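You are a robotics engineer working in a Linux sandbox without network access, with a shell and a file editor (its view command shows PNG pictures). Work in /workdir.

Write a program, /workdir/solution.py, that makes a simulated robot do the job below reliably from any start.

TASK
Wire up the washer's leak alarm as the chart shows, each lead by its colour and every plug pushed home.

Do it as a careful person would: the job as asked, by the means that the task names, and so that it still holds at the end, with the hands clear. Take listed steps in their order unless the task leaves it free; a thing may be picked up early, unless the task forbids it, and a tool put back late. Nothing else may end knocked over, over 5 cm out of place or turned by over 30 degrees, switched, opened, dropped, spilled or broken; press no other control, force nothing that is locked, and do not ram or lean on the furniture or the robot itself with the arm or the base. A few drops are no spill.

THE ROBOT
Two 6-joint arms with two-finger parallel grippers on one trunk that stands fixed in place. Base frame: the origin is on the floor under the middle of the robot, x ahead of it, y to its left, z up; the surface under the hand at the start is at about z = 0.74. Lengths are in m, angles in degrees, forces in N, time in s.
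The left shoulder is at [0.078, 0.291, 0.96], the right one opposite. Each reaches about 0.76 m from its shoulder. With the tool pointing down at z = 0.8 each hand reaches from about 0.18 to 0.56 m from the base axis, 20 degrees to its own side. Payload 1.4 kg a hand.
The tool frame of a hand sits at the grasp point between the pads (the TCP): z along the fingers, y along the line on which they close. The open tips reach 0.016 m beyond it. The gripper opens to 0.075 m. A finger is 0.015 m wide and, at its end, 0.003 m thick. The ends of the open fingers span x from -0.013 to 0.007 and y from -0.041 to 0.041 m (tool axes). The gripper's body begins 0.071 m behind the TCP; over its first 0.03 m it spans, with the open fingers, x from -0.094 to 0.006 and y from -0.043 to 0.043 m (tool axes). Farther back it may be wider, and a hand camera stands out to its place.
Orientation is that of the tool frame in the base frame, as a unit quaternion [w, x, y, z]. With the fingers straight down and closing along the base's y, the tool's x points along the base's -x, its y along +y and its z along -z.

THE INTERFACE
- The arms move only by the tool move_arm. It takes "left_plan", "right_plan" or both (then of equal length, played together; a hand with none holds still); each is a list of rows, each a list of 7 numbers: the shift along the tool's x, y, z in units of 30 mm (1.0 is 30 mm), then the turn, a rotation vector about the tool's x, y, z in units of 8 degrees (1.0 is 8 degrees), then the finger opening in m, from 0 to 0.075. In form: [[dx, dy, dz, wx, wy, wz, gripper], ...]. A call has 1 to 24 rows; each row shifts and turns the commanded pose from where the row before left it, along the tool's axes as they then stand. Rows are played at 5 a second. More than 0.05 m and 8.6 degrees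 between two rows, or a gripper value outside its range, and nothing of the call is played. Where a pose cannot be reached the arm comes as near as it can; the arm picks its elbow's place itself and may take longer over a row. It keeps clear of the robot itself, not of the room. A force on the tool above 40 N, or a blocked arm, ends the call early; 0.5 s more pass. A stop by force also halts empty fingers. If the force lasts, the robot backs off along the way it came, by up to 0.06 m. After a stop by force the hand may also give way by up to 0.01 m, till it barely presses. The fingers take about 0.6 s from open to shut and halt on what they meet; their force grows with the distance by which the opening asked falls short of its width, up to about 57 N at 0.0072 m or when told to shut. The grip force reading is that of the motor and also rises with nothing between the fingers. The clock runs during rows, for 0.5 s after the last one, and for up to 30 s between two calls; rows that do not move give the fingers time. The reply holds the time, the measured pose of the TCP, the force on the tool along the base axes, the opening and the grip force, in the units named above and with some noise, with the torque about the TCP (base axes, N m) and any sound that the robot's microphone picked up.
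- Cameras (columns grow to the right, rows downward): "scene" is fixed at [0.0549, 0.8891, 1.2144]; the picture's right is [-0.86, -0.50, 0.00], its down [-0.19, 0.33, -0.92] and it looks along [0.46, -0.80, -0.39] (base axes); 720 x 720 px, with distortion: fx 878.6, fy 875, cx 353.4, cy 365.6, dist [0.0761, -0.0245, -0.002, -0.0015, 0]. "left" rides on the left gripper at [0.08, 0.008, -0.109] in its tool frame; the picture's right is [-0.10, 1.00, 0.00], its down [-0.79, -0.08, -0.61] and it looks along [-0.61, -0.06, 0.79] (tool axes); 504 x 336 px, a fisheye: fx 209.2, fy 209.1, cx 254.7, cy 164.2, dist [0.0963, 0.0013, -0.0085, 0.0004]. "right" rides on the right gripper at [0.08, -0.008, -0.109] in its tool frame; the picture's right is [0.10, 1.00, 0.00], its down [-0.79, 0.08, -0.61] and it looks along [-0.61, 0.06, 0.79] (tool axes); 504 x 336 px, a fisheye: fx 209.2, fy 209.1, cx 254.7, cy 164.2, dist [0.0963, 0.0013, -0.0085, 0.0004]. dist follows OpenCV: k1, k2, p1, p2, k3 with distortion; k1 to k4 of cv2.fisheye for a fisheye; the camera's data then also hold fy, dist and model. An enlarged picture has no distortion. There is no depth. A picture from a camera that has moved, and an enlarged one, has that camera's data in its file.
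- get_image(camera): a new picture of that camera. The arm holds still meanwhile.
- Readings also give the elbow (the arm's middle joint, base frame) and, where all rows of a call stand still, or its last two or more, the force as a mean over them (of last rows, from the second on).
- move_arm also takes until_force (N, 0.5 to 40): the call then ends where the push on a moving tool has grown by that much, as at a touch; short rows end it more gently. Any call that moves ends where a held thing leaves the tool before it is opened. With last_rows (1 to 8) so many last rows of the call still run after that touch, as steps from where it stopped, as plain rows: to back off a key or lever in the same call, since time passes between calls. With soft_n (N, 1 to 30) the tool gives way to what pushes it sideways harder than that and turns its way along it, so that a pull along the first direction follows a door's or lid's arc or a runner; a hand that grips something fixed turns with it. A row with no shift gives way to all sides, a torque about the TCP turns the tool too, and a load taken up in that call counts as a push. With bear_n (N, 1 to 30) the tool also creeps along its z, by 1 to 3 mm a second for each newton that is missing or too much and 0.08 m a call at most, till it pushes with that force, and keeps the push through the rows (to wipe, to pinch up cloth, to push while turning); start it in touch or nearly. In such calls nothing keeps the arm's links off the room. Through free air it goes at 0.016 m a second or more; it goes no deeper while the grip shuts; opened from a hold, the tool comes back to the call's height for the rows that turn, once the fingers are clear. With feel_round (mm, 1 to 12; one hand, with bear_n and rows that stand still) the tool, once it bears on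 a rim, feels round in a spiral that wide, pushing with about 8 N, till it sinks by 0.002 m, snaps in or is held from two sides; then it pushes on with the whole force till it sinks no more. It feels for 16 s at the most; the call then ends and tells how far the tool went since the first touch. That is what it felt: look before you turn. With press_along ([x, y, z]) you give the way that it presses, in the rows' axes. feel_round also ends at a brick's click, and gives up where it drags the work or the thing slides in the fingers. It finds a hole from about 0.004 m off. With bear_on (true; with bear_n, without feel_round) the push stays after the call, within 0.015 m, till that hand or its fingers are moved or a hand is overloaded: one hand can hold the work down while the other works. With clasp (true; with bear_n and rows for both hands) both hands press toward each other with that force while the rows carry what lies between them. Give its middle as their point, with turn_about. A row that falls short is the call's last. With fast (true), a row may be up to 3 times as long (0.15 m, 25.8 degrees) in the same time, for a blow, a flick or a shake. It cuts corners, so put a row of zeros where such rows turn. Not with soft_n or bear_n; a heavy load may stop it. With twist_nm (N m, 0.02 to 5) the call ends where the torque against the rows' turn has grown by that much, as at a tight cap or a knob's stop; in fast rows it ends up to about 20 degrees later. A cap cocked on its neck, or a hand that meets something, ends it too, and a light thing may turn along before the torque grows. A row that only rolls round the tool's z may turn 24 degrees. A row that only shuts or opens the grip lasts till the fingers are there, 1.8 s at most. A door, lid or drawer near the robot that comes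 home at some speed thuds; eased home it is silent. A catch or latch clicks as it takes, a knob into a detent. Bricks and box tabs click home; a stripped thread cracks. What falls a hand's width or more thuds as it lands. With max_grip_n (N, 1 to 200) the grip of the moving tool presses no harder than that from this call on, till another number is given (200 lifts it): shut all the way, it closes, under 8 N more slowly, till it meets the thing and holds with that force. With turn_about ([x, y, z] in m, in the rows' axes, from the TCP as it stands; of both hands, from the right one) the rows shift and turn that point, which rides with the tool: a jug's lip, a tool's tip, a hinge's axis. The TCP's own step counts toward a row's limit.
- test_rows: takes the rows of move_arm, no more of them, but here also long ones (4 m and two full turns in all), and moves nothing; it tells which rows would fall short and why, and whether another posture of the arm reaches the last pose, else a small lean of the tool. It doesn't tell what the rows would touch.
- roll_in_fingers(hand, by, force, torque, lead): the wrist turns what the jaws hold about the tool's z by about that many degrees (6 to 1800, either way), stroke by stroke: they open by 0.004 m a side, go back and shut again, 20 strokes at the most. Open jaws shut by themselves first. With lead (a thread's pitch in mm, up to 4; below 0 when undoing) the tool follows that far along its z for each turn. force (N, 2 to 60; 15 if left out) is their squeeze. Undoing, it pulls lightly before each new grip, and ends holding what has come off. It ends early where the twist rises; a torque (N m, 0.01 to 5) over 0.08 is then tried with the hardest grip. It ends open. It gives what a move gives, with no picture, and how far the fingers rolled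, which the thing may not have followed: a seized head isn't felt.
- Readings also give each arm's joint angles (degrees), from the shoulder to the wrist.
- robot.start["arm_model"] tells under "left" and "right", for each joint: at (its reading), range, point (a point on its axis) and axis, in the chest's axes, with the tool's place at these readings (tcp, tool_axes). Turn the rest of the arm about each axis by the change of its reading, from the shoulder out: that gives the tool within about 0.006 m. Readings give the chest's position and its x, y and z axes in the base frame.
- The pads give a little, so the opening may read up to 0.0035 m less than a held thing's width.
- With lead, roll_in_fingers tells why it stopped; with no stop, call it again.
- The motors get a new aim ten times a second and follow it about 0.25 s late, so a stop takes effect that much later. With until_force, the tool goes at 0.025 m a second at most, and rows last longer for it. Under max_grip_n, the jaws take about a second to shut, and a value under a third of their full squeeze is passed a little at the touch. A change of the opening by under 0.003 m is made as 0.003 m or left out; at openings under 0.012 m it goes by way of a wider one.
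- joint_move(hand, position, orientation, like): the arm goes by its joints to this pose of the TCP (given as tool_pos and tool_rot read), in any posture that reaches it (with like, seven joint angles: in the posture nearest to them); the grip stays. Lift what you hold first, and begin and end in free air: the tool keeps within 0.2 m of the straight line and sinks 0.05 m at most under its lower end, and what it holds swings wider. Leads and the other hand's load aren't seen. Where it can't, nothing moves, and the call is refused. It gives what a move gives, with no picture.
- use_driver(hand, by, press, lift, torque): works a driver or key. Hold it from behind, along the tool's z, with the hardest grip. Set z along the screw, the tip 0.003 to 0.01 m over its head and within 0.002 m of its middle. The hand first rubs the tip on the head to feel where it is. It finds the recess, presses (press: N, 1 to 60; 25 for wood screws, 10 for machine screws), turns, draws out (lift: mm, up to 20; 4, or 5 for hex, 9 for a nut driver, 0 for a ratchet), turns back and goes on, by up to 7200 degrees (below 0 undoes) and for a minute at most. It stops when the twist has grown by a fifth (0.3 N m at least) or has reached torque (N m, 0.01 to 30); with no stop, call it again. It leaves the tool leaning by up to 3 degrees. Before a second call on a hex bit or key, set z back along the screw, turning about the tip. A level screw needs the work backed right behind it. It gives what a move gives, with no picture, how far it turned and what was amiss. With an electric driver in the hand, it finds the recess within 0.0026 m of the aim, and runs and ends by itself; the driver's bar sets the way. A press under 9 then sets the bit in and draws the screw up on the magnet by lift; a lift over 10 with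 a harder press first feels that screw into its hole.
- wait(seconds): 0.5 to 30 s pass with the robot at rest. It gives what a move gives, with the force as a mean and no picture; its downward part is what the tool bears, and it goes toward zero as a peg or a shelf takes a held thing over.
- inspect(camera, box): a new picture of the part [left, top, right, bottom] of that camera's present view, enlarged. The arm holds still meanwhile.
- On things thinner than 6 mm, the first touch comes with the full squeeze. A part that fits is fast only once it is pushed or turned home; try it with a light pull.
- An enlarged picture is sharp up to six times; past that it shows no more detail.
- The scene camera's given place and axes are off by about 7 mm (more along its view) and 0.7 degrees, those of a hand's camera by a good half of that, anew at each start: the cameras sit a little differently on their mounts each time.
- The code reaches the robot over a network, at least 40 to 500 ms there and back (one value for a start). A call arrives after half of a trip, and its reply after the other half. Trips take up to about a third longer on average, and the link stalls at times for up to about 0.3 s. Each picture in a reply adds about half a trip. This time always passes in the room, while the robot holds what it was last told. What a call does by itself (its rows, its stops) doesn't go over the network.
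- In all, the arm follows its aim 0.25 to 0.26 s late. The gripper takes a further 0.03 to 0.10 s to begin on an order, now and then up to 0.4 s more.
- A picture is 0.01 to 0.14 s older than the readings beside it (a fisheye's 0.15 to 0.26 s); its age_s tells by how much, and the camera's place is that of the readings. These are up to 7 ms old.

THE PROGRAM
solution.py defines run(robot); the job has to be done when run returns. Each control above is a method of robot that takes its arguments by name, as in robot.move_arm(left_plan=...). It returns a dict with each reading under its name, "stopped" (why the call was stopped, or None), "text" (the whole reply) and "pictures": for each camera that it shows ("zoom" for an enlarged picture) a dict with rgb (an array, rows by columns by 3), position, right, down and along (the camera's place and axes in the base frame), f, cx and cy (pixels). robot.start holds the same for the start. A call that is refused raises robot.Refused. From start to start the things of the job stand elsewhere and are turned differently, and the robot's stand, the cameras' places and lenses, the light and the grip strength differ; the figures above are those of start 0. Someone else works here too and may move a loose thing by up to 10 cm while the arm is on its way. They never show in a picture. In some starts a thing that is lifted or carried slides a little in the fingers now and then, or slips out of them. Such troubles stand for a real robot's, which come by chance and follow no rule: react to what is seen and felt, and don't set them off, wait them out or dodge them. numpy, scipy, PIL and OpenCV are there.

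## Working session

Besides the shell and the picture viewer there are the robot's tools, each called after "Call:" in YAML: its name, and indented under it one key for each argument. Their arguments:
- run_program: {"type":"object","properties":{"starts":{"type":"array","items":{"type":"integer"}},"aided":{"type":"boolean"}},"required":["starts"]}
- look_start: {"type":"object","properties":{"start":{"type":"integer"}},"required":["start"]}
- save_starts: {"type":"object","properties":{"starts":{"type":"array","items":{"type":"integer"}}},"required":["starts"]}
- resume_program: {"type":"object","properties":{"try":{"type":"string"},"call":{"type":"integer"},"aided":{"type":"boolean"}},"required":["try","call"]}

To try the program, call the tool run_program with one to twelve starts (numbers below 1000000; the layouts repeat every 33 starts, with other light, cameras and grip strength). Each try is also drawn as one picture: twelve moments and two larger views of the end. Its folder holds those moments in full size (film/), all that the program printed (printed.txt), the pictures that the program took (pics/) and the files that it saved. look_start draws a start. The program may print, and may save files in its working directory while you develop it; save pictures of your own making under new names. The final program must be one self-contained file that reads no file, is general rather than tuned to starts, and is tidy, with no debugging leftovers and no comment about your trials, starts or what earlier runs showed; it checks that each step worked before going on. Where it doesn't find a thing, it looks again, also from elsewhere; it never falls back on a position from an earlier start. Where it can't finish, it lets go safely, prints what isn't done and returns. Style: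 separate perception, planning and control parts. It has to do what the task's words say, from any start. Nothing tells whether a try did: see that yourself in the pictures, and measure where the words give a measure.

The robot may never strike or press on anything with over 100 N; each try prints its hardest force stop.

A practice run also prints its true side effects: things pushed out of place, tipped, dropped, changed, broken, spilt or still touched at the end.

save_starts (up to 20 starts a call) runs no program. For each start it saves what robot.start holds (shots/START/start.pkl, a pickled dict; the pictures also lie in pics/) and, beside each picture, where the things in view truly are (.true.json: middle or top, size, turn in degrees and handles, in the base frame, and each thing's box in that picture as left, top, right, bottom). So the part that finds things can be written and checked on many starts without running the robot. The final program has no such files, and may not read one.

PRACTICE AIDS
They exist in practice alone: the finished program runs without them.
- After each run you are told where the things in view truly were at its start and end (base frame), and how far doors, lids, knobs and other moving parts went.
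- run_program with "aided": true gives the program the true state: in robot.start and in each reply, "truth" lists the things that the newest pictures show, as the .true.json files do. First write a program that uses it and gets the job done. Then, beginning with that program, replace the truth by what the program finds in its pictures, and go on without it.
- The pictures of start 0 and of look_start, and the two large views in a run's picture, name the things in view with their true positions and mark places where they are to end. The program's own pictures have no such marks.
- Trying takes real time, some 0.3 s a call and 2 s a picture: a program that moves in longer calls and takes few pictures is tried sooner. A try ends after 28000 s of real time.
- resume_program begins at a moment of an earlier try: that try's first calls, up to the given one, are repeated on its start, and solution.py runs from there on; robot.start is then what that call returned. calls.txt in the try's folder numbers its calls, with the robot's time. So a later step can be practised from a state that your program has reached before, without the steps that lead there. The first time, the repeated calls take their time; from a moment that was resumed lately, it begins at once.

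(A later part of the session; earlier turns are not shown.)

```bash
cd /workdir; wc -l src/*.py dev/*.py; cat dev/brief.sh; cat src/h_job.py
```

```text
   137 src/a_base.py
    65 src/b_model.py
   141 src/c_face.py
   290 src/d_plug.py
   147 src/d_table.py
   148 src/e_kin.py
   220 src/f_plan.py
   165 src/g_arm.py
   482 src/h_job.py
    78 dev/ba.py
     4 dev/ed.py
   105 dev/hook.py
    21 dev/letters.py
    68 dev/lib.py
    11 dev/plot.py
    16 dev/sheet.py
    10 dev/show.py
    28 dev/t1.py
    20 dev/t10.py
     8 dev/t11.py
    34 dev/t12.py
    17 dev/t13.py
    25 dev/t14.py
    16 dev/t15.py
    24 dev/t16.py
    34 dev/t2.py
    11 dev/t3.py
    18 dev/t4.py
    14 dev/t5.py
    27 dev/t6.py
     9 dev/t7.py
    14 dev/t8.py
     4 dev/t9.py
    11 dev/vfit.py
    69 dev/x_base.py
    35 dev/x_calib.py
    80 dev/x_exp.py
    53 dev/x_latch.py
    37 dev/x_load.py
    43 dev/x_look.py
    12 dev/x_push.py
    15 dev/x_shape.py
     6 dev/x_side.py
    43 dev/x_survey.py
    19 dev/x_touch.py
  2834 total
#!/bin/sh
# brief view of a run's log
grep -E "${2:-=====|grip w|sight_seat|wiggle|PRINT|ROBOT|measure_gap|Error}" /workdir/runs/$1/log.txt | cut -c1-${3:-125} | sed -E 's/ +/ /g; s/sight_seat //'
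LEAD_PLACES = [(-150, 130), (-150, -130), (-120, 400), (-120, -420), (130, 420), (130, -440), (-150, 0)]
AIM_OFFSETS = np.array([(0, 0), (0, 0), (0, 0), (0, -2), (0, 2), (2, 0), (-2, 0)]) * MM
PUSHES = [(13, 0), (16, 0), (16, -2.5), (16, 2.5), (20, 0), (20, -3), (20, 3), (24, 0)]  # force, pitch in degrees
MOST_STEPS = 5


class Job:
    """Does the wiring step by step, each from a fresh look."""

    def __init__(self, robot):
        self.arms = [Arm(robot, side) for side in ("left", "right")]
        self.parked = set()
        self.scene, self.wiring = None, {}
        self.fresh, self.last_seen = [], {}
        self.failures, self.pinched = {colour: 0 for colour in PIN_LENGTH}, []

    # ---- getting about

    def arm_of(self, hand):
        return next(arm for arm in self.arms if arm.hand is hand)

    @staticmethod
    def parking(arm, tilt=35, height=0.26):
        return Pose(tool_axes(0.0, np.radians(tilt)), [0.27, 0.42 if arm.side == "left" else -0.42, TABLE_Z + height])

    def go(self, arm, q, holding=False):
        stops = self.scene.route(arm.hand, arm.q, q, holding)
        if stops is None:
            raise Setback(f"no free way for the {arm.side} arm")
        arm.move(stops, step=0.025 if holding else 0.035, rest=2)

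    def park(self, arm):
        if arm not in self.parked:
            self.go(arm, arm.joints(self.parking(arm)))
            self.parked.add(arm)

    def travel(self, arm, q):
        for other in self.arms:
            if other is not arm:
                self.park(other)
        self.parked.discard(arm)
        self.go(arm, q)

    def pictures_of(self, point, half_size, distances, elevations, yaw=0.0, hands=None):
        """Pictures of the surroundings of a point, from one viewpoint after the other."""
        corners = np.array([(x, y, z) for x in (-1, 1) for y in (-1, 1) for z in (-1, 1)]) * half_size
        for hand, q in self.scene.viewpoints(point, distances, elevations, yaw, hands):
            arm = self.arm_of(hand)
            self.travel(arm, q)
            yield arm, arm.look(point + corners @ rot(UP * yaw).T)

    # ---- getting to know the place

    def learn_fingers(self, arm):
        for tilt, height in ((0, 0.21), (-12, 0.18), (10, 0.15)):
            arm.reach(self.parking(arm, tilt, height), rest=2)
            picture = arm.look(arm.pose(np.array([(6, y, z) for y in (-50, 50) for z in (-25, 30)]) * MM), 10)
            fingers = fit_fingers(picture, arm.hand.fingers, arm.width)
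            if fingers is not None:
                arm.hand.fingers = fingers
                break
        arm.reach(self.parking(arm), rest=1)
        self.parked.add(arm)

    def find_board(self):
        hands = [arm.hand for arm in self.arms]

        def assume(siren):
            self.scene = Scene(Calibration(hands, siren - [0.01, SOCKETS["siren"].y * MM, 0]))

        for arm in self.arms[::-1]:
            siren = spot_siren(arm.look())
            if siren is None:
                continue
            assume(siren)
            for looker, picture in self.pictures_of(siren, (0.03, 0.13, 0.06), (0.27, 0.33), (35, 45)):
                nearer = spot_siren(picture)
                assume(siren if nearer is None else nearer)
                if self.sight_board(looker, [picture], search=True):
                    return
        raise Setback("the board was not found")

    def sight_board(self, arm, pictures, search=False):
        """Takes in a sighting of the board's front; returns the board's pose as this hand now finds it."""
        camera, board = pictures[0].pose, self.scene.board
        ahead = camera.R @ unit(np.r_[(np.array(pictures[0].rgb.shape[:2]) / 2 - pictures[0].centre)
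                                      / pictures[0].focal, 1])
        pivot = camera.p + ahead * (board.R[:, 0] @ (board.p - camera.p)) / (board.R[:, 0] @ ahead)
        guesses = [(0, 0)] + [(turn, shift) for shift in (0, 0.03, -0.03) for turn in (0, 0.15, -0.15) if search]
        for turn, shift in guesses:
            guess = Pose(rot(UP * turn), pivot + [shift, 0, 0]) @ Pose(p=-pivot) @ board
            fit = locate_face(pictures, camera.inv @ guess, *((30.0, 0.12) if search else (15.0, 0.04)))
            local = fit and self.scene.calibration.update(arm.hand, pictures[0].q, fit)
            if local:
                return arm.hand.camera(pictures[0].q) @ local
        return None

    def calibrate(self):
        for arm, y, turn in ((self.arms[1], 0.0, 0.25), (self.arms[0], 0.15, 0.0), (self.arms[0], 0.0, -0.25)):
            board = self.scene.board
            pictures = self.pictures_of(board([0, y, 0.01]), (0.0, 0.11, 0.05), (0.25, 0.3), (45, 35),
                                        yaw_of(board.R[:, 0]) + turn, [arm.hand])
            if not any(self.sight_board(arm, [picture], search=True) for _, picture in pictures):
                raise Setback(f"the {arm.side} camera did not find the board")

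    def read_chart(self):
        for arm, picture in self.pictures_of(self.scene.board([0.21, 0.04, 0.09]), (0.05, 0.28, 0.14), (0.48, 0.42), (32, 40)):
            break
        self.wiring = {"blue": ("controller cold", "cold valve"), "red": ("controller hot", "hot valve"),
                       "yellow": ("controller siren", "siren"), "green": ("controller sensor", "sensor"),
                       "black": ("controller power", "battery")}
        self.scene.chart = self.scene.board @ Pose(rot([0, 0.47, 0]), [0.135, 0.04, -0.038])

    # ---- finding leads

    def survey(self, point, turn=0.0):
        """Looks at the table round a point and notes the plugs that lie there."""
        point = np.r_[point[:2], TABLE_Z]
        for _, picture in self.pictures_of(point, (0.14, 0.19, 0), (0.37, 0.31), (74, 66, 58, 50, 42), turn):
            view = TopView(picture, point, 0.23, self.scene.solids())
            self.scene.views = [view] + self.scene.views[:11]
            self.fresh = distinct(self.fresh + [plug for colour in self.wiring for plug in view.plugs(colour)])
            for colour in self.wiring:
                if self.plugs(colour):
                    self.last_seen[colour] = np.mean([plug.middle for plug in self.plugs(colour)], 0)
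            return

    def sockets(self, colour, filled=False):
        return [socket for socket in self.wiring[colour] if (socket in self.scene.plugged) == filled]

    def plugs(self, colour):
        return [plug for plug in self.fresh if plug.colour == colour][:len(self.sockets(colour))]

    def search(self, colour):
        """Looks, from ever more places, until the loose plugs of this colour are seen."""
        near = self.last_seen.get(colour, self.scene.seat(self.wiring[colour][1]).p)
        places = sorted((self.scene.board([x * MM, y * MM, 0]) for x, y in LEAD_PLACES),
                        key=lambda place: np.linalg.norm(place - near))
        first = [(near - [0.03, 0, 0], 0.0)] if colour in self.last_seen else []
        looks = first + [(place, turn) for turn in (0.0, 0.5, -0.5) for place in places]
        for count, (place, turn) in enumerate(looks):
            plugs = [plug for plug in self.plugs(colour) if plug.score > (1.15 if count < 4 else 0)]
            if len(plugs) == len(self.sockets(colour)) or (plugs and count >= 2):
                break
            self.survey(place, turn)
        return self.plugs(colour)

    # ---- taking and moving leads

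    def take(self, colour, grasp):
        """Shuts the fingers on a handle, steering by close looks. Returns the arm and the grasp as it was made."""
        arm = self.arm_of(grasp.hand)
        self.fresh = []
        self.travel(arm, arm.joints(grasp_pose(grasp).shifted(HOVER * UP)))
        for count in range(4):
            grasp = self.refined(arm, colour, grasp)
            above = grasp_pose(grasp).shifted(0.02 * UP)
            if count and abs(above.inv(arm.pose.p)[1]) < 2.5 * MM:
                break
            arm.reach(above, step=0.012, rest=1)
            arm.settle(above, np.array([1.5, 1.5, 3]) * MM, tries=2)
        self.pinch(arm, grasp, TABLE_TOUCH)
        return arm, grasp

    def refined(self, arm, colour, grasp):
        handle = grasp.handle
        picture = arm.look(handle.point + patch((-45, 40), (45,)) @ rot(UP * grasp.yaw).T)
        view = TopView(picture, handle.point, 0.08, self.scene.solids())
        if handle.behind:
            found = view.cable_near(colour, handle.point, handle.yaw)
        else:
            found = self.close_look(view, colour, handle)
        if found is None:
            raise Setback(f"the {colour} lead is not where it was seen")
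        point, yaw = found
        grasp = grasp._replace(handle=handle._replace(point=point, yaw=yaw), yaw=grasp.yaw + wrap(yaw - handle.yaw))
        if self.scene.clearance([grasp_pose(grasp)]) < 2 * MM:
            raise Setback(f"no room for the fingers at the {colour} lead")
        return grasp

    @staticmethod
    def close_look(view, colour, handle):
        near = [plug for plug in view.plugs(colour)
                if np.linalg.norm(plug.middle - handle.point) < 0.035 and abs(wrap(plug.yaw - handle.yaw)) < 0.7]
        if not near:
            return None
        plug = max(near, key=lambda each: each.score - 10 * np.linalg.norm(each.middle - handle.point))
        guess = Pose(rot(UP * plug.yaw), plug.middle + BODY_LENGTH / 2 * MM * heading(plug.yaw))
        fit = measure_plug(view.picture, colour, guess, 0.8 * MM, 0.07)
        pose = fit.pose if fit.seen > 0.45 else guess
        return pose([-BODY_LENGTH / 2 * MM, 0, 0]), yaw_of(pose.R[:, 0])

    def pinch(self, arm, grasp, touch):
        """Lowers the fingers astride the handle, on to what it lies on with a force of touch, and shuts them."""
        pose = grasp_pose(grasp)
        arm.reach(pose, step=0.007, rest=1, free=False)
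        if touch:
            arm.press([(pose, touch / 2), (pose, touch), (pose, touch)], FINGER_TIP, -UP)
        else:
            arm.settle(pose, np.array([3, 3, 1.5]) * MM, tries=2)
        if arm.pose.p[2] > pose.p[2] + 8 * MM:
            raise Setback("the fingers came down on something")
        arm.grip(0.0)
        least, most = (0.0005, 0.0048) if grasp.handle.behind else PLUG_WIDTHS
        if not least < arm.width < most:
            raise Setback("the fingers did not get a clean hold")

    def lift(self, arm, backward, pull):
        """Draws the lead back from under what may lie on it, then raises it."""
        drawn = arm.pose.shifted(pull * backward + 6 * MM * UP)
        if self.scene.clearance([drawn]) < 3 * MM or arm.hand.solve(drawn, arm.q) is None:
            drawn = arm.pose.shifted(6 * MM * UP)
        with suppress(Stopped):
            arm.reach(arm.pose.shifted(4 * MM * UP), free=False)
        arm.reach(drawn, drawn.shifted((HOVER - 4 * MM) * UP), step=0.012, rest=2)

    def let_go(self, arm):
        arm.grip(OPEN)
        for away in (HOVER * UP - 0.01 * heading(yaw_of(arm.pose.R[:, 1]) - np.pi / 2), HOVER * UP, [-0.03, 0, 0.03]):
            if arm.hand.solve(arm.pose.shifted(away), arm.q, 0.02) is not None:
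                arm.reach(arm.pose.shifted(away), step=0.015, free=False)
                return

    def put_down(self, arm):
        """Lays what the fingers still hold on the table, clear of the board."""
        pose, back = arm.pose, -self.scene.board.R[:, 0]
        drop = pose(FINGER_TIP)[2] - TABLE_Z - 0.002
        for distance in np.arange(0, 0.2, 0.02) if arm.width > 0.0005 and drop > 0.012 else ():
            over = pose.shifted(distance * back)
            if self.scene.clearance([over, over.shifted(-drop * UP)], FULL_HAND) > 0.04:
                arm.reach(over, over.shifted(-drop * UP), step=0.015, free=False)
                break

    def withdraw(self):
        """After a setback: frees both hands and gets them off the table."""
        for arm in self.arms:
            if not arm.opening:
                with suppress(Setback):
                    self.put_down(arm)
            if not arm.opening or arm.pose.p[2] < TABLE_Z + 0.055:
                with suppress(Setback):
                    self.let_go(arm)

    def shift(self, colour, grasp, final):
        """Moves a plug, by its body or by its cable, to a better place."""
        self.pinched.append(grasp.handle.point)
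        arm, _ = self.take(colour, grasp)
        goal, backward = grasp_pose(final).shifted(3 * MM * UP), -heading(grasp.handle.yaw)
        way = (goal.p - arm.pose.p) @ backward
        self.lift(arm, backward, np.clip(way, 0.0, 0.06))
        self.go(arm, arm.joints(goal.shifted(HOVER * UP)), holding=not grasp.handle.behind)
        arm.reach(goal, step=0.015, free=False)
        self.let_go(arm)
        self.last_seen[colour] = final.handle.point + final.handle.behind * heading(final.yaw)

    # ---- plugging in

    @staticmethod
    def look_at_held(arm, hold):
        picture = arm.look((arm.pose @ hold.pose)(patch((-32, 36), (10,))))
        if not PLUG_WIDTHS[0] < arm.width < PLUG_WIDTHS[1]:
            raise Setback(f"the {hold.colour} plug is no longer properly held")
        hold.update(picture)
        return picture

    def sight_seat(self, arm, hold, socket):
        """Looks at the held plug and the board together. Returns the seat as the hand now finds it."""
        seat = self.scene.seat(socket)
        close = self.look_at_held(arm, hold)
        board = self.sight_board(arm, [arm.look(seat(SOCKET_SURROUNDINGS)), close])
        if board is None:
            raise Setback(f"the {socket} socket could not be seen")
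        return self.scene.seat(socket, board)

    def enter(self, arm, hold, socket):
        """Brings the pin into the socket, steering by sight. Returns the seat."""
        seat, pin = self.scene.seat(socket), PIN_LENGTH[hold.colour] * MM

        def aimed(standoff, offset=(0, 0)):
            return seat @ Pose(p=[-standoff - pin, *offset]) @ hold.pose.inv

        self.go(arm, arm.joints(aimed(0.04, (0, 0.025))), holding=True)
        arm.reach(aimed(0.026), aimed(0.016), step=0.012, rest=2)
        seat = self.sight_seat(arm, hold, socket)
        for offset in AIM_OFFSETS:
            for _ in range(3):
                arm.reach(aimed(4 * MM, offset), step=0.005, rest=1)
                arm.settle(aimed(4 * MM, offset), np.array([1.5, 0.5, 0.5]) * MM, tries=3)
                seat = self.sight_seat(arm, hold, socket)
                if np.hypot(*(seat.inv @ arm.pose @ hold.pose)([pin, 0, 0])[1:] - offset) < 1.3 * MM:
                    break
            steps = [(aimed(standoff * MM, offset), 0) for standoff in (2, 0, -2, -4)]
            self.wiggle(arm, hold, aimed(-5 * MM, offset), seat, 6.0, steps)
            seat = self.sight_seat(arm, hold, socket)
            if self.entered(arm, hold, seat):
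                return seat
            arm.reach(arm.pose.shifted(-9 * MM * seat.R[:, 0]), step=0.005, free=False)
        raise Setback(f"the {hold.colour} plug did not go into the {socket} socket")

    @staticmethod
    def entered(arm, hold, seat):
        pin = PIN_LENGTH[hold.colour] * MM
        depth, *aside = (seat.inv @ arm.pose @ hold.pose)([pin, 0, 0])
        return depth > 1.5 * MM + 1.5 * max(np.hypot(*aside) - MM, 0)

    @staticmethod
    def wiggle(arm, hold, pose, seat, force, approach=()):
        """One push along the socket from a pose of the fingers, with a small circling so that the pin cannot jam."""
        pivot = hold.pose([0.002, 0, 0])

        def leaning(turn):
            axes = rot(seat.R @ turn) @ pose.R
            return Pose(axes, pose(pivot) - axes @ pivot)

        lean = np.radians(1.5 if force < 18 else 1.1)
        steps = [(pose, force * share / 3) for share in (1, 2, 3)]
        steps += [(leaning(lean * np.array([0, np.sin(phase), np.cos(phase)])), force)
                  for phase in np.arange(10) * 2 * np.pi / 5]
        steps += [(pose, force * share / 3) for share in (2, 1, 0, 0)]
        with suppress(Stopped):
            arm.press([*approach, *steps], pivot, seat.R[:, 0])

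    def press_home(self, arm, hold, socket, seat):
        """Pushes ever harder until the plug is heard to snap in."""
        for force, pitch in PUSHES:
            if arm.snapped or not self.entered(arm, hold, seat):
                return
            gap = np.clip(-(seat.inv @ arm.pose @ hold.pose).p[0] - 4 * MM, 0, 6 * MM)
            pose = seat @ Pose(rot([0, np.radians(pitch), 0]), [-gap, 0, 0]) @ hold.pose.inv
            self.wiggle(arm, hold, pose, seat, force)
            if not arm.snapped:
                seat = self.sight_seat(arm, hold, socket)

    def take_plug(self, colour, grasp):
        """Takes a plug by the rear half of its body. Returns the arm and the hold."""
        arm, grasp = self.take(colour, grasp)
        for _ in range(3):
            hold = Hold(colour, lying_hold(arm.pose, grasp.handle.point))
            self.look_at_held(arm, hold)
            middle = (arm.pose @ hold.pose)([-BODY_LENGTH / 2 * MM, 0, 0])
            if -2.5 * MM < (middle - arm.pose(FINGER_TIP)) @ heading(grasp.yaw) - GRIP_SETBACK < 4.5 * MM:
                return arm, hold
            arm.grip(OPEN)
            grasp = grasp._replace(handle=grasp.handle._replace(point=np.r_[middle[:2], grasp.handle.point[2]]))
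            arm.reach(arm.pose.shifted(6 * MM * UP), grasp_pose(grasp).shifted(6 * MM * UP), step=0.007, free=False)
            self.pinch(arm, grasp, TABLE_TOUCH)
        raise Setback(f"the {colour} plug does not sit well in the fingers")

    def connect(self, colour, grasp, socket):
        arm, hold = self.take_plug(colour, grasp)
        self.lift(arm, -heading(grasp.yaw), 0.015)
        self.finish_push(arm, hold, socket, self.enter(arm, hold, socket))

    def finish_push(self, arm, hold, socket, seat):
        self.scene.plugged[socket] = False
        try:
            self.press_home(arm, hold, socket, seat)
        finally:
            self.let_go(arm)
        gap = self.inspect(hold.colour, socket)
        if gap is not None:
            self.scene.plugged[socket] = gap < (2.3 if arm.snapped else 0.3) * MM

    def inspect(self, colour, socket):
        """How far the plug stands out of this socket; None (and noted) if it is not in it."""
        seat, empty = self.scene.seat(socket), 0
        for turn in (0.0, 0.4, -0.4):
            for arm, picture in self.pictures_of(seat([-0.01, 0, 0.005]), (0.035, 0.08, 0.02), (0.24,),
                                                 (60, 54, 48, 42), yaw_of(seat.R[:, 0]) + turn):
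                board = self.sight_board(arm, [picture])
                if board is not None:
                    camera = arm.hand.camera(picture.q)
                    gap = measure_gap(picture, colour, camera.inv @ self.scene.seat(socket, board))
                    if gap is not None:
                        return gap
                    empty += 1
                break
        if not empty:
            raise Setback(f"the {socket} socket could not be seen")
        del self.scene.plugged[socket]
        return None

    def push_again(self, colour, socket):
        """Takes hold of a plug that is in its socket but not known to be home, and pushes it."""
        gap = self.inspect(colour, socket)
        if gap is None:
            return
        seat = self.scene.seat(socket)
        arm = min(self.arms, key=lambda each: abs(each.chain.shoulder[1] - seat.p[1]))

        def grasp_at(seat):
            yaw = yaw_of(seat.R[:, 0])
            return Grasp(arm.hand, Handle(seat([-gap - BODY_LENGTH / 2 * MM, 0, -0.002]), yaw, 0.0), yaw, GRIP_TILTS[0])

        self.travel(arm, arm.joints(grasp_pose(grasp_at(seat)).shifted(0.035 * UP)))
        for _ in range(3):
            seat = self.scene.seat(socket, self.sight_board(arm, [arm.look(seat(SOCKET_SURROUNDINGS))]))
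            above = grasp_pose(grasp_at(seat)).shifted(0.022 * UP)
            if np.linalg.norm(above.p - arm.pose.p) < 2.5 * MM:
                break
            arm.reach(above, step=0.012, rest=1)
            arm.settle(above, np.array([1.5, 1.5, 2]) * MM, tries=2)
        self.pinch(arm, grasp_at(seat), 0.0)
        try:
            seat = self.scene.seat(socket, self.sight_board(arm, [arm.look(seat(SOCKET_SURROUNDINGS))]))
        except Setback:
            self.let_go(arm)
            raise
        plug = arm.pose.inv @ seat
        x, _, z = plug([-gap - BODY_LENGTH / 2 * MM, 0, 0])
        hold = Hold(colour, held_pose(x, z, np.arctan2(plug.R[2, 0], -plug.R[0, 0])))
        self.finish_push(arm, hold, socket, seat)

    # ---- the whole job

    def next_colour(self):
        """A lead that is begun, else the one that lies nearest and most freely."""
        def cost(colour):
            plugs = self.plugs(colour)
            if colour not in self.last_seen:
                return 2.0 + self.failures[colour]
            aside = abs(self.scene.board.inv(self.last_seen[colour])[1] + 0.04)
            clutter = sum(plug.view.clutter(plug.middle, plug.yaw, BODY_RADIUS) for plug in plugs)
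            return (aside > 0.33) + clutter + 0.1 * aside + 0.3 * self.failures[colour] - 2 * len(self.sockets(colour, True))

        return min((colour for colour in self.wiring if self.sockets(colour)), key=cost, default=None)

    def step(self, colour):
        plugs, sockets = self.search(colour), self.sockets(colour)
        if not plugs:
            raise Setback(f"no loose {colour} plug was found")
        plan = self.scene.plan_connection(plugs, sockets, 0.06)
        if plan is None:
            shift = self.scene.plan_shift(plugs, sockets, self.sockets(colour, True), self.pinched)
            if shift is not None:
                return self.shift(colour, *shift)
            plan = self.scene.plan_connection(plugs, sockets, 1.0)
        if plan is None:
            self.fresh = []
            raise Setback(f"the {colour} lead cannot be taken")
        _, grasp, socket = plan
        for other in plugs:
            if np.linalg.norm(other.middle - grasp.handle.point) > 0.02:
                self.last_seen[colour] = 0.75 * other.middle + 0.25 * self.scene.seat(socket)([-0.15, 0, 0])
        return self.connect(colour, grasp, socket)

    def work(self):
        for arm in self.arms:
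            self.learn_fingers(arm)
            arm.opening = OPEN
        self.find_board()
        self.calibrate()
        self.read_chart()
        for x, y in LEAD_PLACES[:2]:
            self.survey(self.scene.board([x * MM, y * MM, 0]))
        colours = {socket: colour for colour, sockets in self.wiring.items() for socket in sockets}
        for _ in range(MOST_STEPS):
            loose = [socket for socket, home in self.scene.plugged.items() if not home]
            colour = colours[loose[0]] if loose else self.next_colour()
            if colour is None:
                return
            for arm in self.arms:
                arm.sounds.clear()
            try:
                if loose:
                    self.push_again(colour, loose[0])
                else:
                    self.step(colour)
            except Setback as setback:
                print(f"Trying again: {setback}")
                self.failures[colour] += 1
                self.withdraw()


def run(robot):
    job = Job(robot)
    try:
        job.work()
    except Setback as setback:
        print(f"Stopped: {setback}")
    for arm in job.arms:
        job.park(arm)
```

```bash
cd /workdir; cat src/a_base.py src/b_model.py src/c_face.py
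```

```text
"""Wires up the washer's leak alarm: every lead goes into its two sockets and is pushed home."""
import re
from collections import namedtuple
from contextlib import suppress

import cv2
import numpy as np
from scipy.optimize import least_squares
from scipy.spatial.transform import Rotation

MM = 0.001
UP = np.array([0.0, 0.0, 1.0])

# ======================================================================================
# Geometry
# ======================================================================================


def unit(v):
    return v / np.linalg.norm(v, axis=-1, keepdims=True)


def rot(vector):
    return cv2.Rodrigues(np.asarray(vector, float))[0]


def rotvec(matrix):
    return Rotation.from_matrix(matrix).as_rotvec()


def heading(yaw):
    return np.stack([np.cos(yaw), np.sin(yaw), np.zeros_like(yaw)], -1)


def yaw_of(vector):
    return np.arctan2(vector[..., 1], vector[..., 0])


def wrap(angle):
    return (angle + np.pi) % (2 * np.pi) - np.pi


class Pose:
    """A rigid frame: axes R (as columns) and origin p."""

    def __init__(self, R=None, p=None):
        self.R = np.eye(3) if R is None else np.array(R, float)
        self.p = np.zeros(3) if p is None else np.array(p, float)

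    def __matmul__(self, other):
        return Pose(self.R @ other.R, self.R @ other.p + self.p)

    def __call__(self, points):
        return np.asarray(points) @ self.R.T + self.p

    @property
    def inv(self):
        return Pose(self.R.T, -self.R.T @ self.p)

    def shifted(self, by):
        return Pose(self.R, self.p + by)

    def nudged(self, step):
        """Turned about its own origin by step[:3] and shifted by step[3:], in the outer axes."""
        return Pose(rot(step[:3]) @ self.R, self.p + step[3:])

    def minus(self, other):
        return np.r_[rotvec(self.R @ other.R.T), self.p - other.p]


class Solid:
    """A box, given by its lower and upper corner (mm) in a frame."""

    def __init__(self, pose, corners):
        self.pose, (self.low, self.high) = pose, np.asarray(corners) * MM

    def lattice(self, spacing):
        """Points that fill the box, its corners among them."""
        axes = [np.linspace(a, b, int((b - a) / spacing) + 2) for a, b in zip(self.low, self.high)]
        return self.pose(np.stack(np.meshgrid(*axes), -1).reshape(-1, 3))

    def distance(self, points):
        local = self.pose.inv(points)
        beyond = np.maximum(self.low - local, local - self.high)
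        return np.linalg.norm(np.maximum(beyond, 0), axis=-1) + np.minimum(beyond.max(-1), 0)


def tool_axes(yaw, tilt):
    """Jaws level and across the heading yaw, fingers tilted forward from straight down."""
    z = np.sin(tilt) * heading(yaw) - np.cos(tilt) * UP
    y = heading(yaw + np.pi / 2)
    return np.column_stack([np.cross(y, z), y, z])


class Picture:
    """A camera picture; points are given in the camera's frame (right, down, along)."""

    def __init__(self, data):
        self.rgb = np.asarray(data["rgb"], np.uint8)
        axes = np.column_stack([data["right"], data["down"], data["along"]])
        self.read = Pose(Rotation.from_matrix(axes).as_matrix(), data["position"])
        self.focal = np.array([data["f"], data.get("fy", data["f"])], float)
        self.centre = np.array([data["cx"], data["cy"]], float)
        self.dist = data.get("dist")
        self.fisheye = data.get("model") == "fisheye"
        self.pose = self.read

    def pixels(self, points):
        x, y, z = np.moveaxis(np.asarray(points, float), -1, 0)
        if self.fisheye:
            r = np.maximum(np.hypot(x, y), 1e-9)
            t = np.arctan2(r, z)
            k = self.dist
            s = t * (1 + t**2 * (k[0] + t**2 * (k[1] + t**2 * (k[2] + t**2 * k[3])))) / r
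            s = np.where(t < 1.15, s, 1e3 / r)
            a, b = x * s, y * s
        else:
            z = np.maximum(z, 1e-4)
            a, b = x / z, y / z
            if self.dist is not None:
                k1, k2, p1, p2, k3 = self.dist
                r2 = np.minimum(a * a + b * b, 1.0)
                s = 1 + r2 * (k1 + r2 * (k2 + r2 * k3))
                a, b = (a * s + 2 * p1 * a * b + p2 * (r2 + 2 * a * a),
                        b * s + p1 * (r2 + 2 * b * b) + 2 * p2 * a * b)
        return np.stack([a, b], -1) * self.focal + self.centre

    def inside(self, uv, margin=0):
        h, w = self.rgb.shape[:2]
        return ((uv >= margin) & (uv <= np.array([w, h]) - 1 - margin)).all(-1)


def sample(image, uv):
    uv = np.clip(uv, -1e4, 1e4).astype(np.float32)
    return cv2.remap(image, uv[..., 0], uv[..., 1], cv2.INTER_LINEAR, borderMode=cv2.BORDER_REPLICATE)


# ======================================================================================
# What the things look like (sizes in mm)
# ======================================================================================
# Board frame: x into the front faces, y to the left along the row, z up; the origin is
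# the controller's middle socket.

Socket = namedtuple("Socket", "y bore label text_z text_height face ink letters")
SOCKETS = {
    "cold valve": Socket(223.7, 2.23, "COLDVALVE", 22.9, 6.6, 110, 200, [
        (-26.3, 6.1), (-19.3, 6.6), (-12.6, 5.0), (-6.6, 5.9), (2.3, 5.9), (8.2, 6.1), (14.6, 5.0), (19.7, 6.0),
        (26.1, 5.4)]),
    "hot valve": Socket(143.1, 2.23, "HOTVALVE", 22.9, 7.6, 110, 200, [
        (-26.2, 6.5), (-18.2, 7.5), (-10.7, 6.4), (-1.0, 6.9), (5.8, 7.1), (13.1, 5.6), (19.0, 7.0), (26.3, 6.1)]),
    "controller cold": Socket(80.0, 2.23, "COLD", 22.9, 8.6, 205, 60, [
        (-13.2, 7.9), (-4.2, 8.5), (4.7, 6.3), (12.7, 7.6)]),
    "controller hot": Socket(40.0, 2.23, "HOT", 22.9, 11.2, 205, 60, [
        (-11.6, 9.4), (0.5, 11.2), (11.8, 9.5)]),
    "controller siren": Socket(0.0, 2.23, "SIREN", 22.9, 7.9, 205, 60, [
        (-14.2, 6.8), (-8.7, 1.6), (-2.8, 7.2), (5.2, 6.5), (13.0, 6.8)]),
    "controller sensor": Socket(-40.0, 2.23, "SENSOR", 22.9, 5.9, 205, 60, [
        (-15.2, 5.0), (-9.5, 4.7), (-3.7, 5.0), (2.1, 5.0), (8.1, 5.8), (14.5, 5.2)]),
    "controller power": Socket(-80.0, 3.20, "POWER", 22.9, 6.4, 205, 60, [
        (-14.4, 5.2), (-7.8, 6.3), (-0.1, 8.6), (7.6, 5.2), (13.9, 5.5)]),
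    "siren": Socket(-143.5, 2.23, "SIREN", 22.9, 11.2, 135, 60, [
        (-19.6, 9.6), (-11.8, 2.3), (-3.5, 10.1), (7.7, 9.1), (18.7, 9.5)]),
    "battery": Socket(-221.9, 3.20, "BATTERY", 22.9, 9.2, 62, 200, [
        (-25.5, 8.1), (-16.2, 8.7), (-8.4, 7.9), (-0.3, 7.9), (8.1, 7.6), (17.2, 8.3), (25.8, 8.1)]),
    "sensor": Socket(-300.5, 2.23, "SENSOR", 22.9, 9.9, 215, 60, [
        (-25.9, 8.4), (-16.1, 8.0), (-6.1, 8.4), (3.8, 8.4), (14.3, 9.9), (25.3, 8.8)]),
}

# Plug frame: x along the pin, the origin in the middle of the body's front.
BODY_RADIUS, BODY_LENGTH = 6.9, 27.0
PLUG_PROFILE = [(0.0, 6.1), (-0.7, 6.9), (-25.6, 6.9), (-26.6, 6.5), (-27.0, 5.6)]
RELIEF_PROFILE = [(-27.0, 4.1), (-36.0, 2.7)]
PIN_LENGTH = {"blue": 14.0, "red": 14.0, "yellow": 14.0, "green": 14.0, "black": 10.0}

# Finger frame (the tool's axes): the outer edge of a finger's back as (thickness, z), the corners of a
# finger as (x, distance from its pad, z), and the other parts of the hand as boxes.
FINGER_BACK = 6.0
FINGER_TIP = np.array([4.0, 0.0, 20.7]) * MM  # in m: the point that meets the table
FINGER_EDGE = [(2.75, 14.0), (7.5, -10.5), (12.5, -21.0)]
FINGER_CORNERS = np.array([(x, y, z) for front, thickness, z in [(-8, 2.8, 20.7), (-33, 8, -12), (-48, 16, -29),
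                                                                 (-94, 30, -50), (-94, 30, -71)]
                           for x in (FINGER_BACK, front) for y in (0, thickness)])
HAND_PARTS = np.array([
    [(-94, -72, -105), (8, 72, -58)],  # slides
    [(-78, -34, -230), (-8, 34, -105)],  # wrist
    [(58, -28, -135), (104, 28, -95)],  # camera
], float)
FINGER_SHIFT = np.array([1.0, -0.6, -10.0])  # of this frame from the one that the arm reports

TABLE_Z = 0.74
SOCKET_HEIGHT = 38.0
BOARD_PARTS = np.array([
    [(-11, -354, -38), (72, 279, -25)],  # base plate
    [(0, -334, -26), (62, 257, 36)],  # housings
    [(10, 105, 35), (52, 270, 70)],  # valve bodies
    [(6, -170, 35), (56, -117, 50)],  # horn
    [(6, -327, 35), (56, -274, 46)],  # probe
], float)

CHART_SOLID = [(-3, -270, 0), (160, 270, 300)]


# ======================================================================================
# Perception: the board's front
# ======================================================================================

FACE_SCALE = 4.0  # pixels per mm in straightened views of the front


def draw_letter(letter, width, height):
    """A bold sans-serif capital that fills a box of this many pixels."""
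    thin = np.zeros((400, 400), np.uint8)
    cv2.putText(thin, letter, (40, 330), cv2.FONT_HERSHEY_SIMPLEX, 11, 255, 1)
    x, y, w, h = cv2.boundingRect(thin)
    rows, columns = np.nonzero(thin)
    pen = int(height * 0.19) | 1
    bold = np.zeros((height, width), np.uint8)
    bold[((rows - y) / (h - 1) * (height - pen) + pen // 2).round().astype(int),
         ((columns - x) / max(w - 1, 1) * max(width - pen, 0) + min(pen, width) // 2).round().astype(int)] = 1
    return cv2.dilate(bold, np.ones((pen, pen), np.uint8))


def face_marks():
    """The letters and holes of the front: name, place (y, z in mm) and a small grey template."""
    fine, marks = 6, []
    scale = FACE_SCALE * fine

    def shrink(image):
        return cv2.GaussianBlur(cv2.resize(image.astype(np.float32), None, fx=1 / fine, fy=1 / fine,
                                           interpolation=cv2.INTER_AREA), (0, 0), 0.7)

    def canvas(half_width, half_height):
        return np.zeros([(2 * int(half * FACE_SCALE) + 1) * fine for half in (half_height, half_width)])

    for name, socket in SOCKETS.items():
        for letter, (offset, width) in zip(socket.label, socket.letters):
            if letter == "I":
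                continue
            ink = canvas(width / 2 + 0.5, socket.text_height / 2 + 1.2)
            w, h = 2 * round(width * scale / 2), 2 * round(socket.text_height * scale / 2)
            top, left = (ink.shape[0] - h) // 2, (ink.shape[1] - w) // 2
            ink[top:top + h, left:left + w] = draw_letter(letter, w, h)
            marks.append((letter, (socket.y - offset, socket.text_z), shrink(ink * (socket.ink - socket.face))))
        hole = canvas(socket.bore + 1.8, socket.bore + 1.8)
        radius = np.hypot(*(np.indices(hole.shape) - (len(hole) - 1) / 2)) / scale
        grey = np.where(radius < socket.bore, 55, np.where(radius < socket.bore + 0.65, 165, socket.face))
        marks.append((name, (socket.y, 0.0), shrink(grey)))
    return marks


MARKS = face_marks()
MARK_PLACES = np.array([(0.0, *place) for _, place, _ in MARKS]) * MM


def peak_offset(before, at, after):
    return float(np.clip(0.5 * (before - after) / min(before - 2 * at + after, -1e-6), -1, 1))


def match_marks(picture, board, window, peaks, least):
    """Looks for each mark within window mm of where the board's pose (in the camera) puts it.

    Returns the marks' numbers and the places on the front (y, z in mm) where they were seen.
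    """
    grey = cv2.cvtColor(picture.rgb, cv2.COLOR_RGB2GRAY).astype(np.float32)
    numbers, places = [], []
    shown = picture.inside(picture.pixels(board(MARK_PLACES)), 4 if peaks == 1 else -40)
    for number in np.flatnonzero(shown):
        _, (y, z), template = MARKS[number]
        reach = int(window * FACE_SCALE)
        rows, columns = (np.arange(-(n // 2 + reach), n // 2 + reach + 1) / FACE_SCALE for n in template.shape)
        grid = np.stack(np.broadcast_arrays(0.0, y - columns[None], z - rows[:, None]), -1) * MM
        score = cv2.matchTemplate(sample(grey, picture.pixels(board(grid))), template, cv2.TM_CCOEFF_NORMED)
        for _ in range(peaks):
            _, best, _, (u, v) = cv2.minMaxLoc(score)
            if best < least:
                break
            if 0 < u < 2 * reach and 0 < v < 2 * reach:
                numbers.append(number)
                places.append((y - (u - reach + peak_offset(*score[v, u - 1:u + 2])) / FACE_SCALE,
                               z - (v - reach + peak_offset(*score[v - 1:v + 2, u])) / FACE_SCALE))
            cv2.circle(score, (u, v), int(3 * FACE_SCALE), 0.0, -1)
    return np.array(numbers, int), np.array(places).reshape(-1, 2)


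def agreeing(numbers, places):
    """Which matches fit one small shift, turn and change of scale of the whole front."""
    model = MARK_PLACES[numbers, 1:] @ [1, 1j] / MM
    seen = places @ [1, 1j]
    i, j = np.nonzero((model[:, None] - model[None]).real > 12)
    gain = (seen[i] - seen[j]) / (model[i] - model[j])
    fair = (np.abs(np.abs(gain) - 1) < 0.17) & (np.abs(np.angle(gain)) < 0.14)
    if not fair.any():
        return np.zeros(len(numbers), bool)
    i, gain = i[fair][:4000], gain[fair][:4000]
    miss = np.abs(gain[:, None] * (model[None] - model[i, None]) + seen[i, None] - seen[None])
    return miss[np.argmax(np.clip(1 - (miss / 2.0) ** 2, 0, 1).sum(1))] < 2.0


FaceFit = namedtuple("FaceFit", "board information marks error")


def locate_face(pictures, board, window=25.0, turn_doubt=0.06):
    """The board's pose in the camera, from pictures taken at one place and a guess of it.

    The information matrix is for a turn about the board's origin and a shift, in the camera's axes.
    Returns None where too little of the front is recognised.
    """
    guess = board
    for step, reach in enumerate((window, 2.5, 1.2)):
        points, seen, owners, names = [], [], [], []
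        for picture in pictures[:1] if step == 0 else pictures:
            numbers, places = match_marks(picture, board, reach, *((3, 0.62) if step == 0 else (1, 0.76)))
            if step == 0 and len(numbers):
                keep = agreeing(numbers, places)
                numbers, places = numbers[keep], places[keep]
            points.append(MARK_PLACES[numbers])
            seen.append(picture.pixels(board(np.c_[np.zeros(len(places)), places] * MM)))
            owners.append(picture)
            names += [MARKS[n][0] for n in numbers]
        if len(names) < 5:
            return None
        noise = 1.0 if step == 0 else 0.25
        weights = np.repeat([2.0 if name in SOCKETS else 1.0 for name in names], 2) / noise

        def misses(change, start=board):
            pose = start.nudged(change)
            return np.concatenate([(o.pixels(pose(p)) - s).ravel() / (0.6 + o.focal[0] / 1500)
                                   for o, p, s in zip(owners, points, seen)]) * weights

        def cost(change, start=board):
            miss = misses(change)
            return np.r_[miss / (1 + (miss / 1.5) ** 2) ** 0.25, start.nudged(change).minus(guess)[:3] / turn_doubt]

        fit = least_squares(cost, np.zeros(6), x_scale=[0.01] * 3 + [0.001] * 3, method="lm")
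        good = (np.abs(misses(fit.x)).reshape(-1, 2) < 4).all(1)
        board = board.nudged(fit.x)
    if good.sum() < 6 or good.mean() < 0.6:
        return None
    slopes = fit.jac[:-3][np.repeat(good, 2)]
    return FaceFit(board, slopes.T @ slopes, [name for name, ok in zip(names, good) if ok],
                   float(np.sqrt(np.mean(misses(fit.x)[np.repeat(good, 2)] ** 2))))
```

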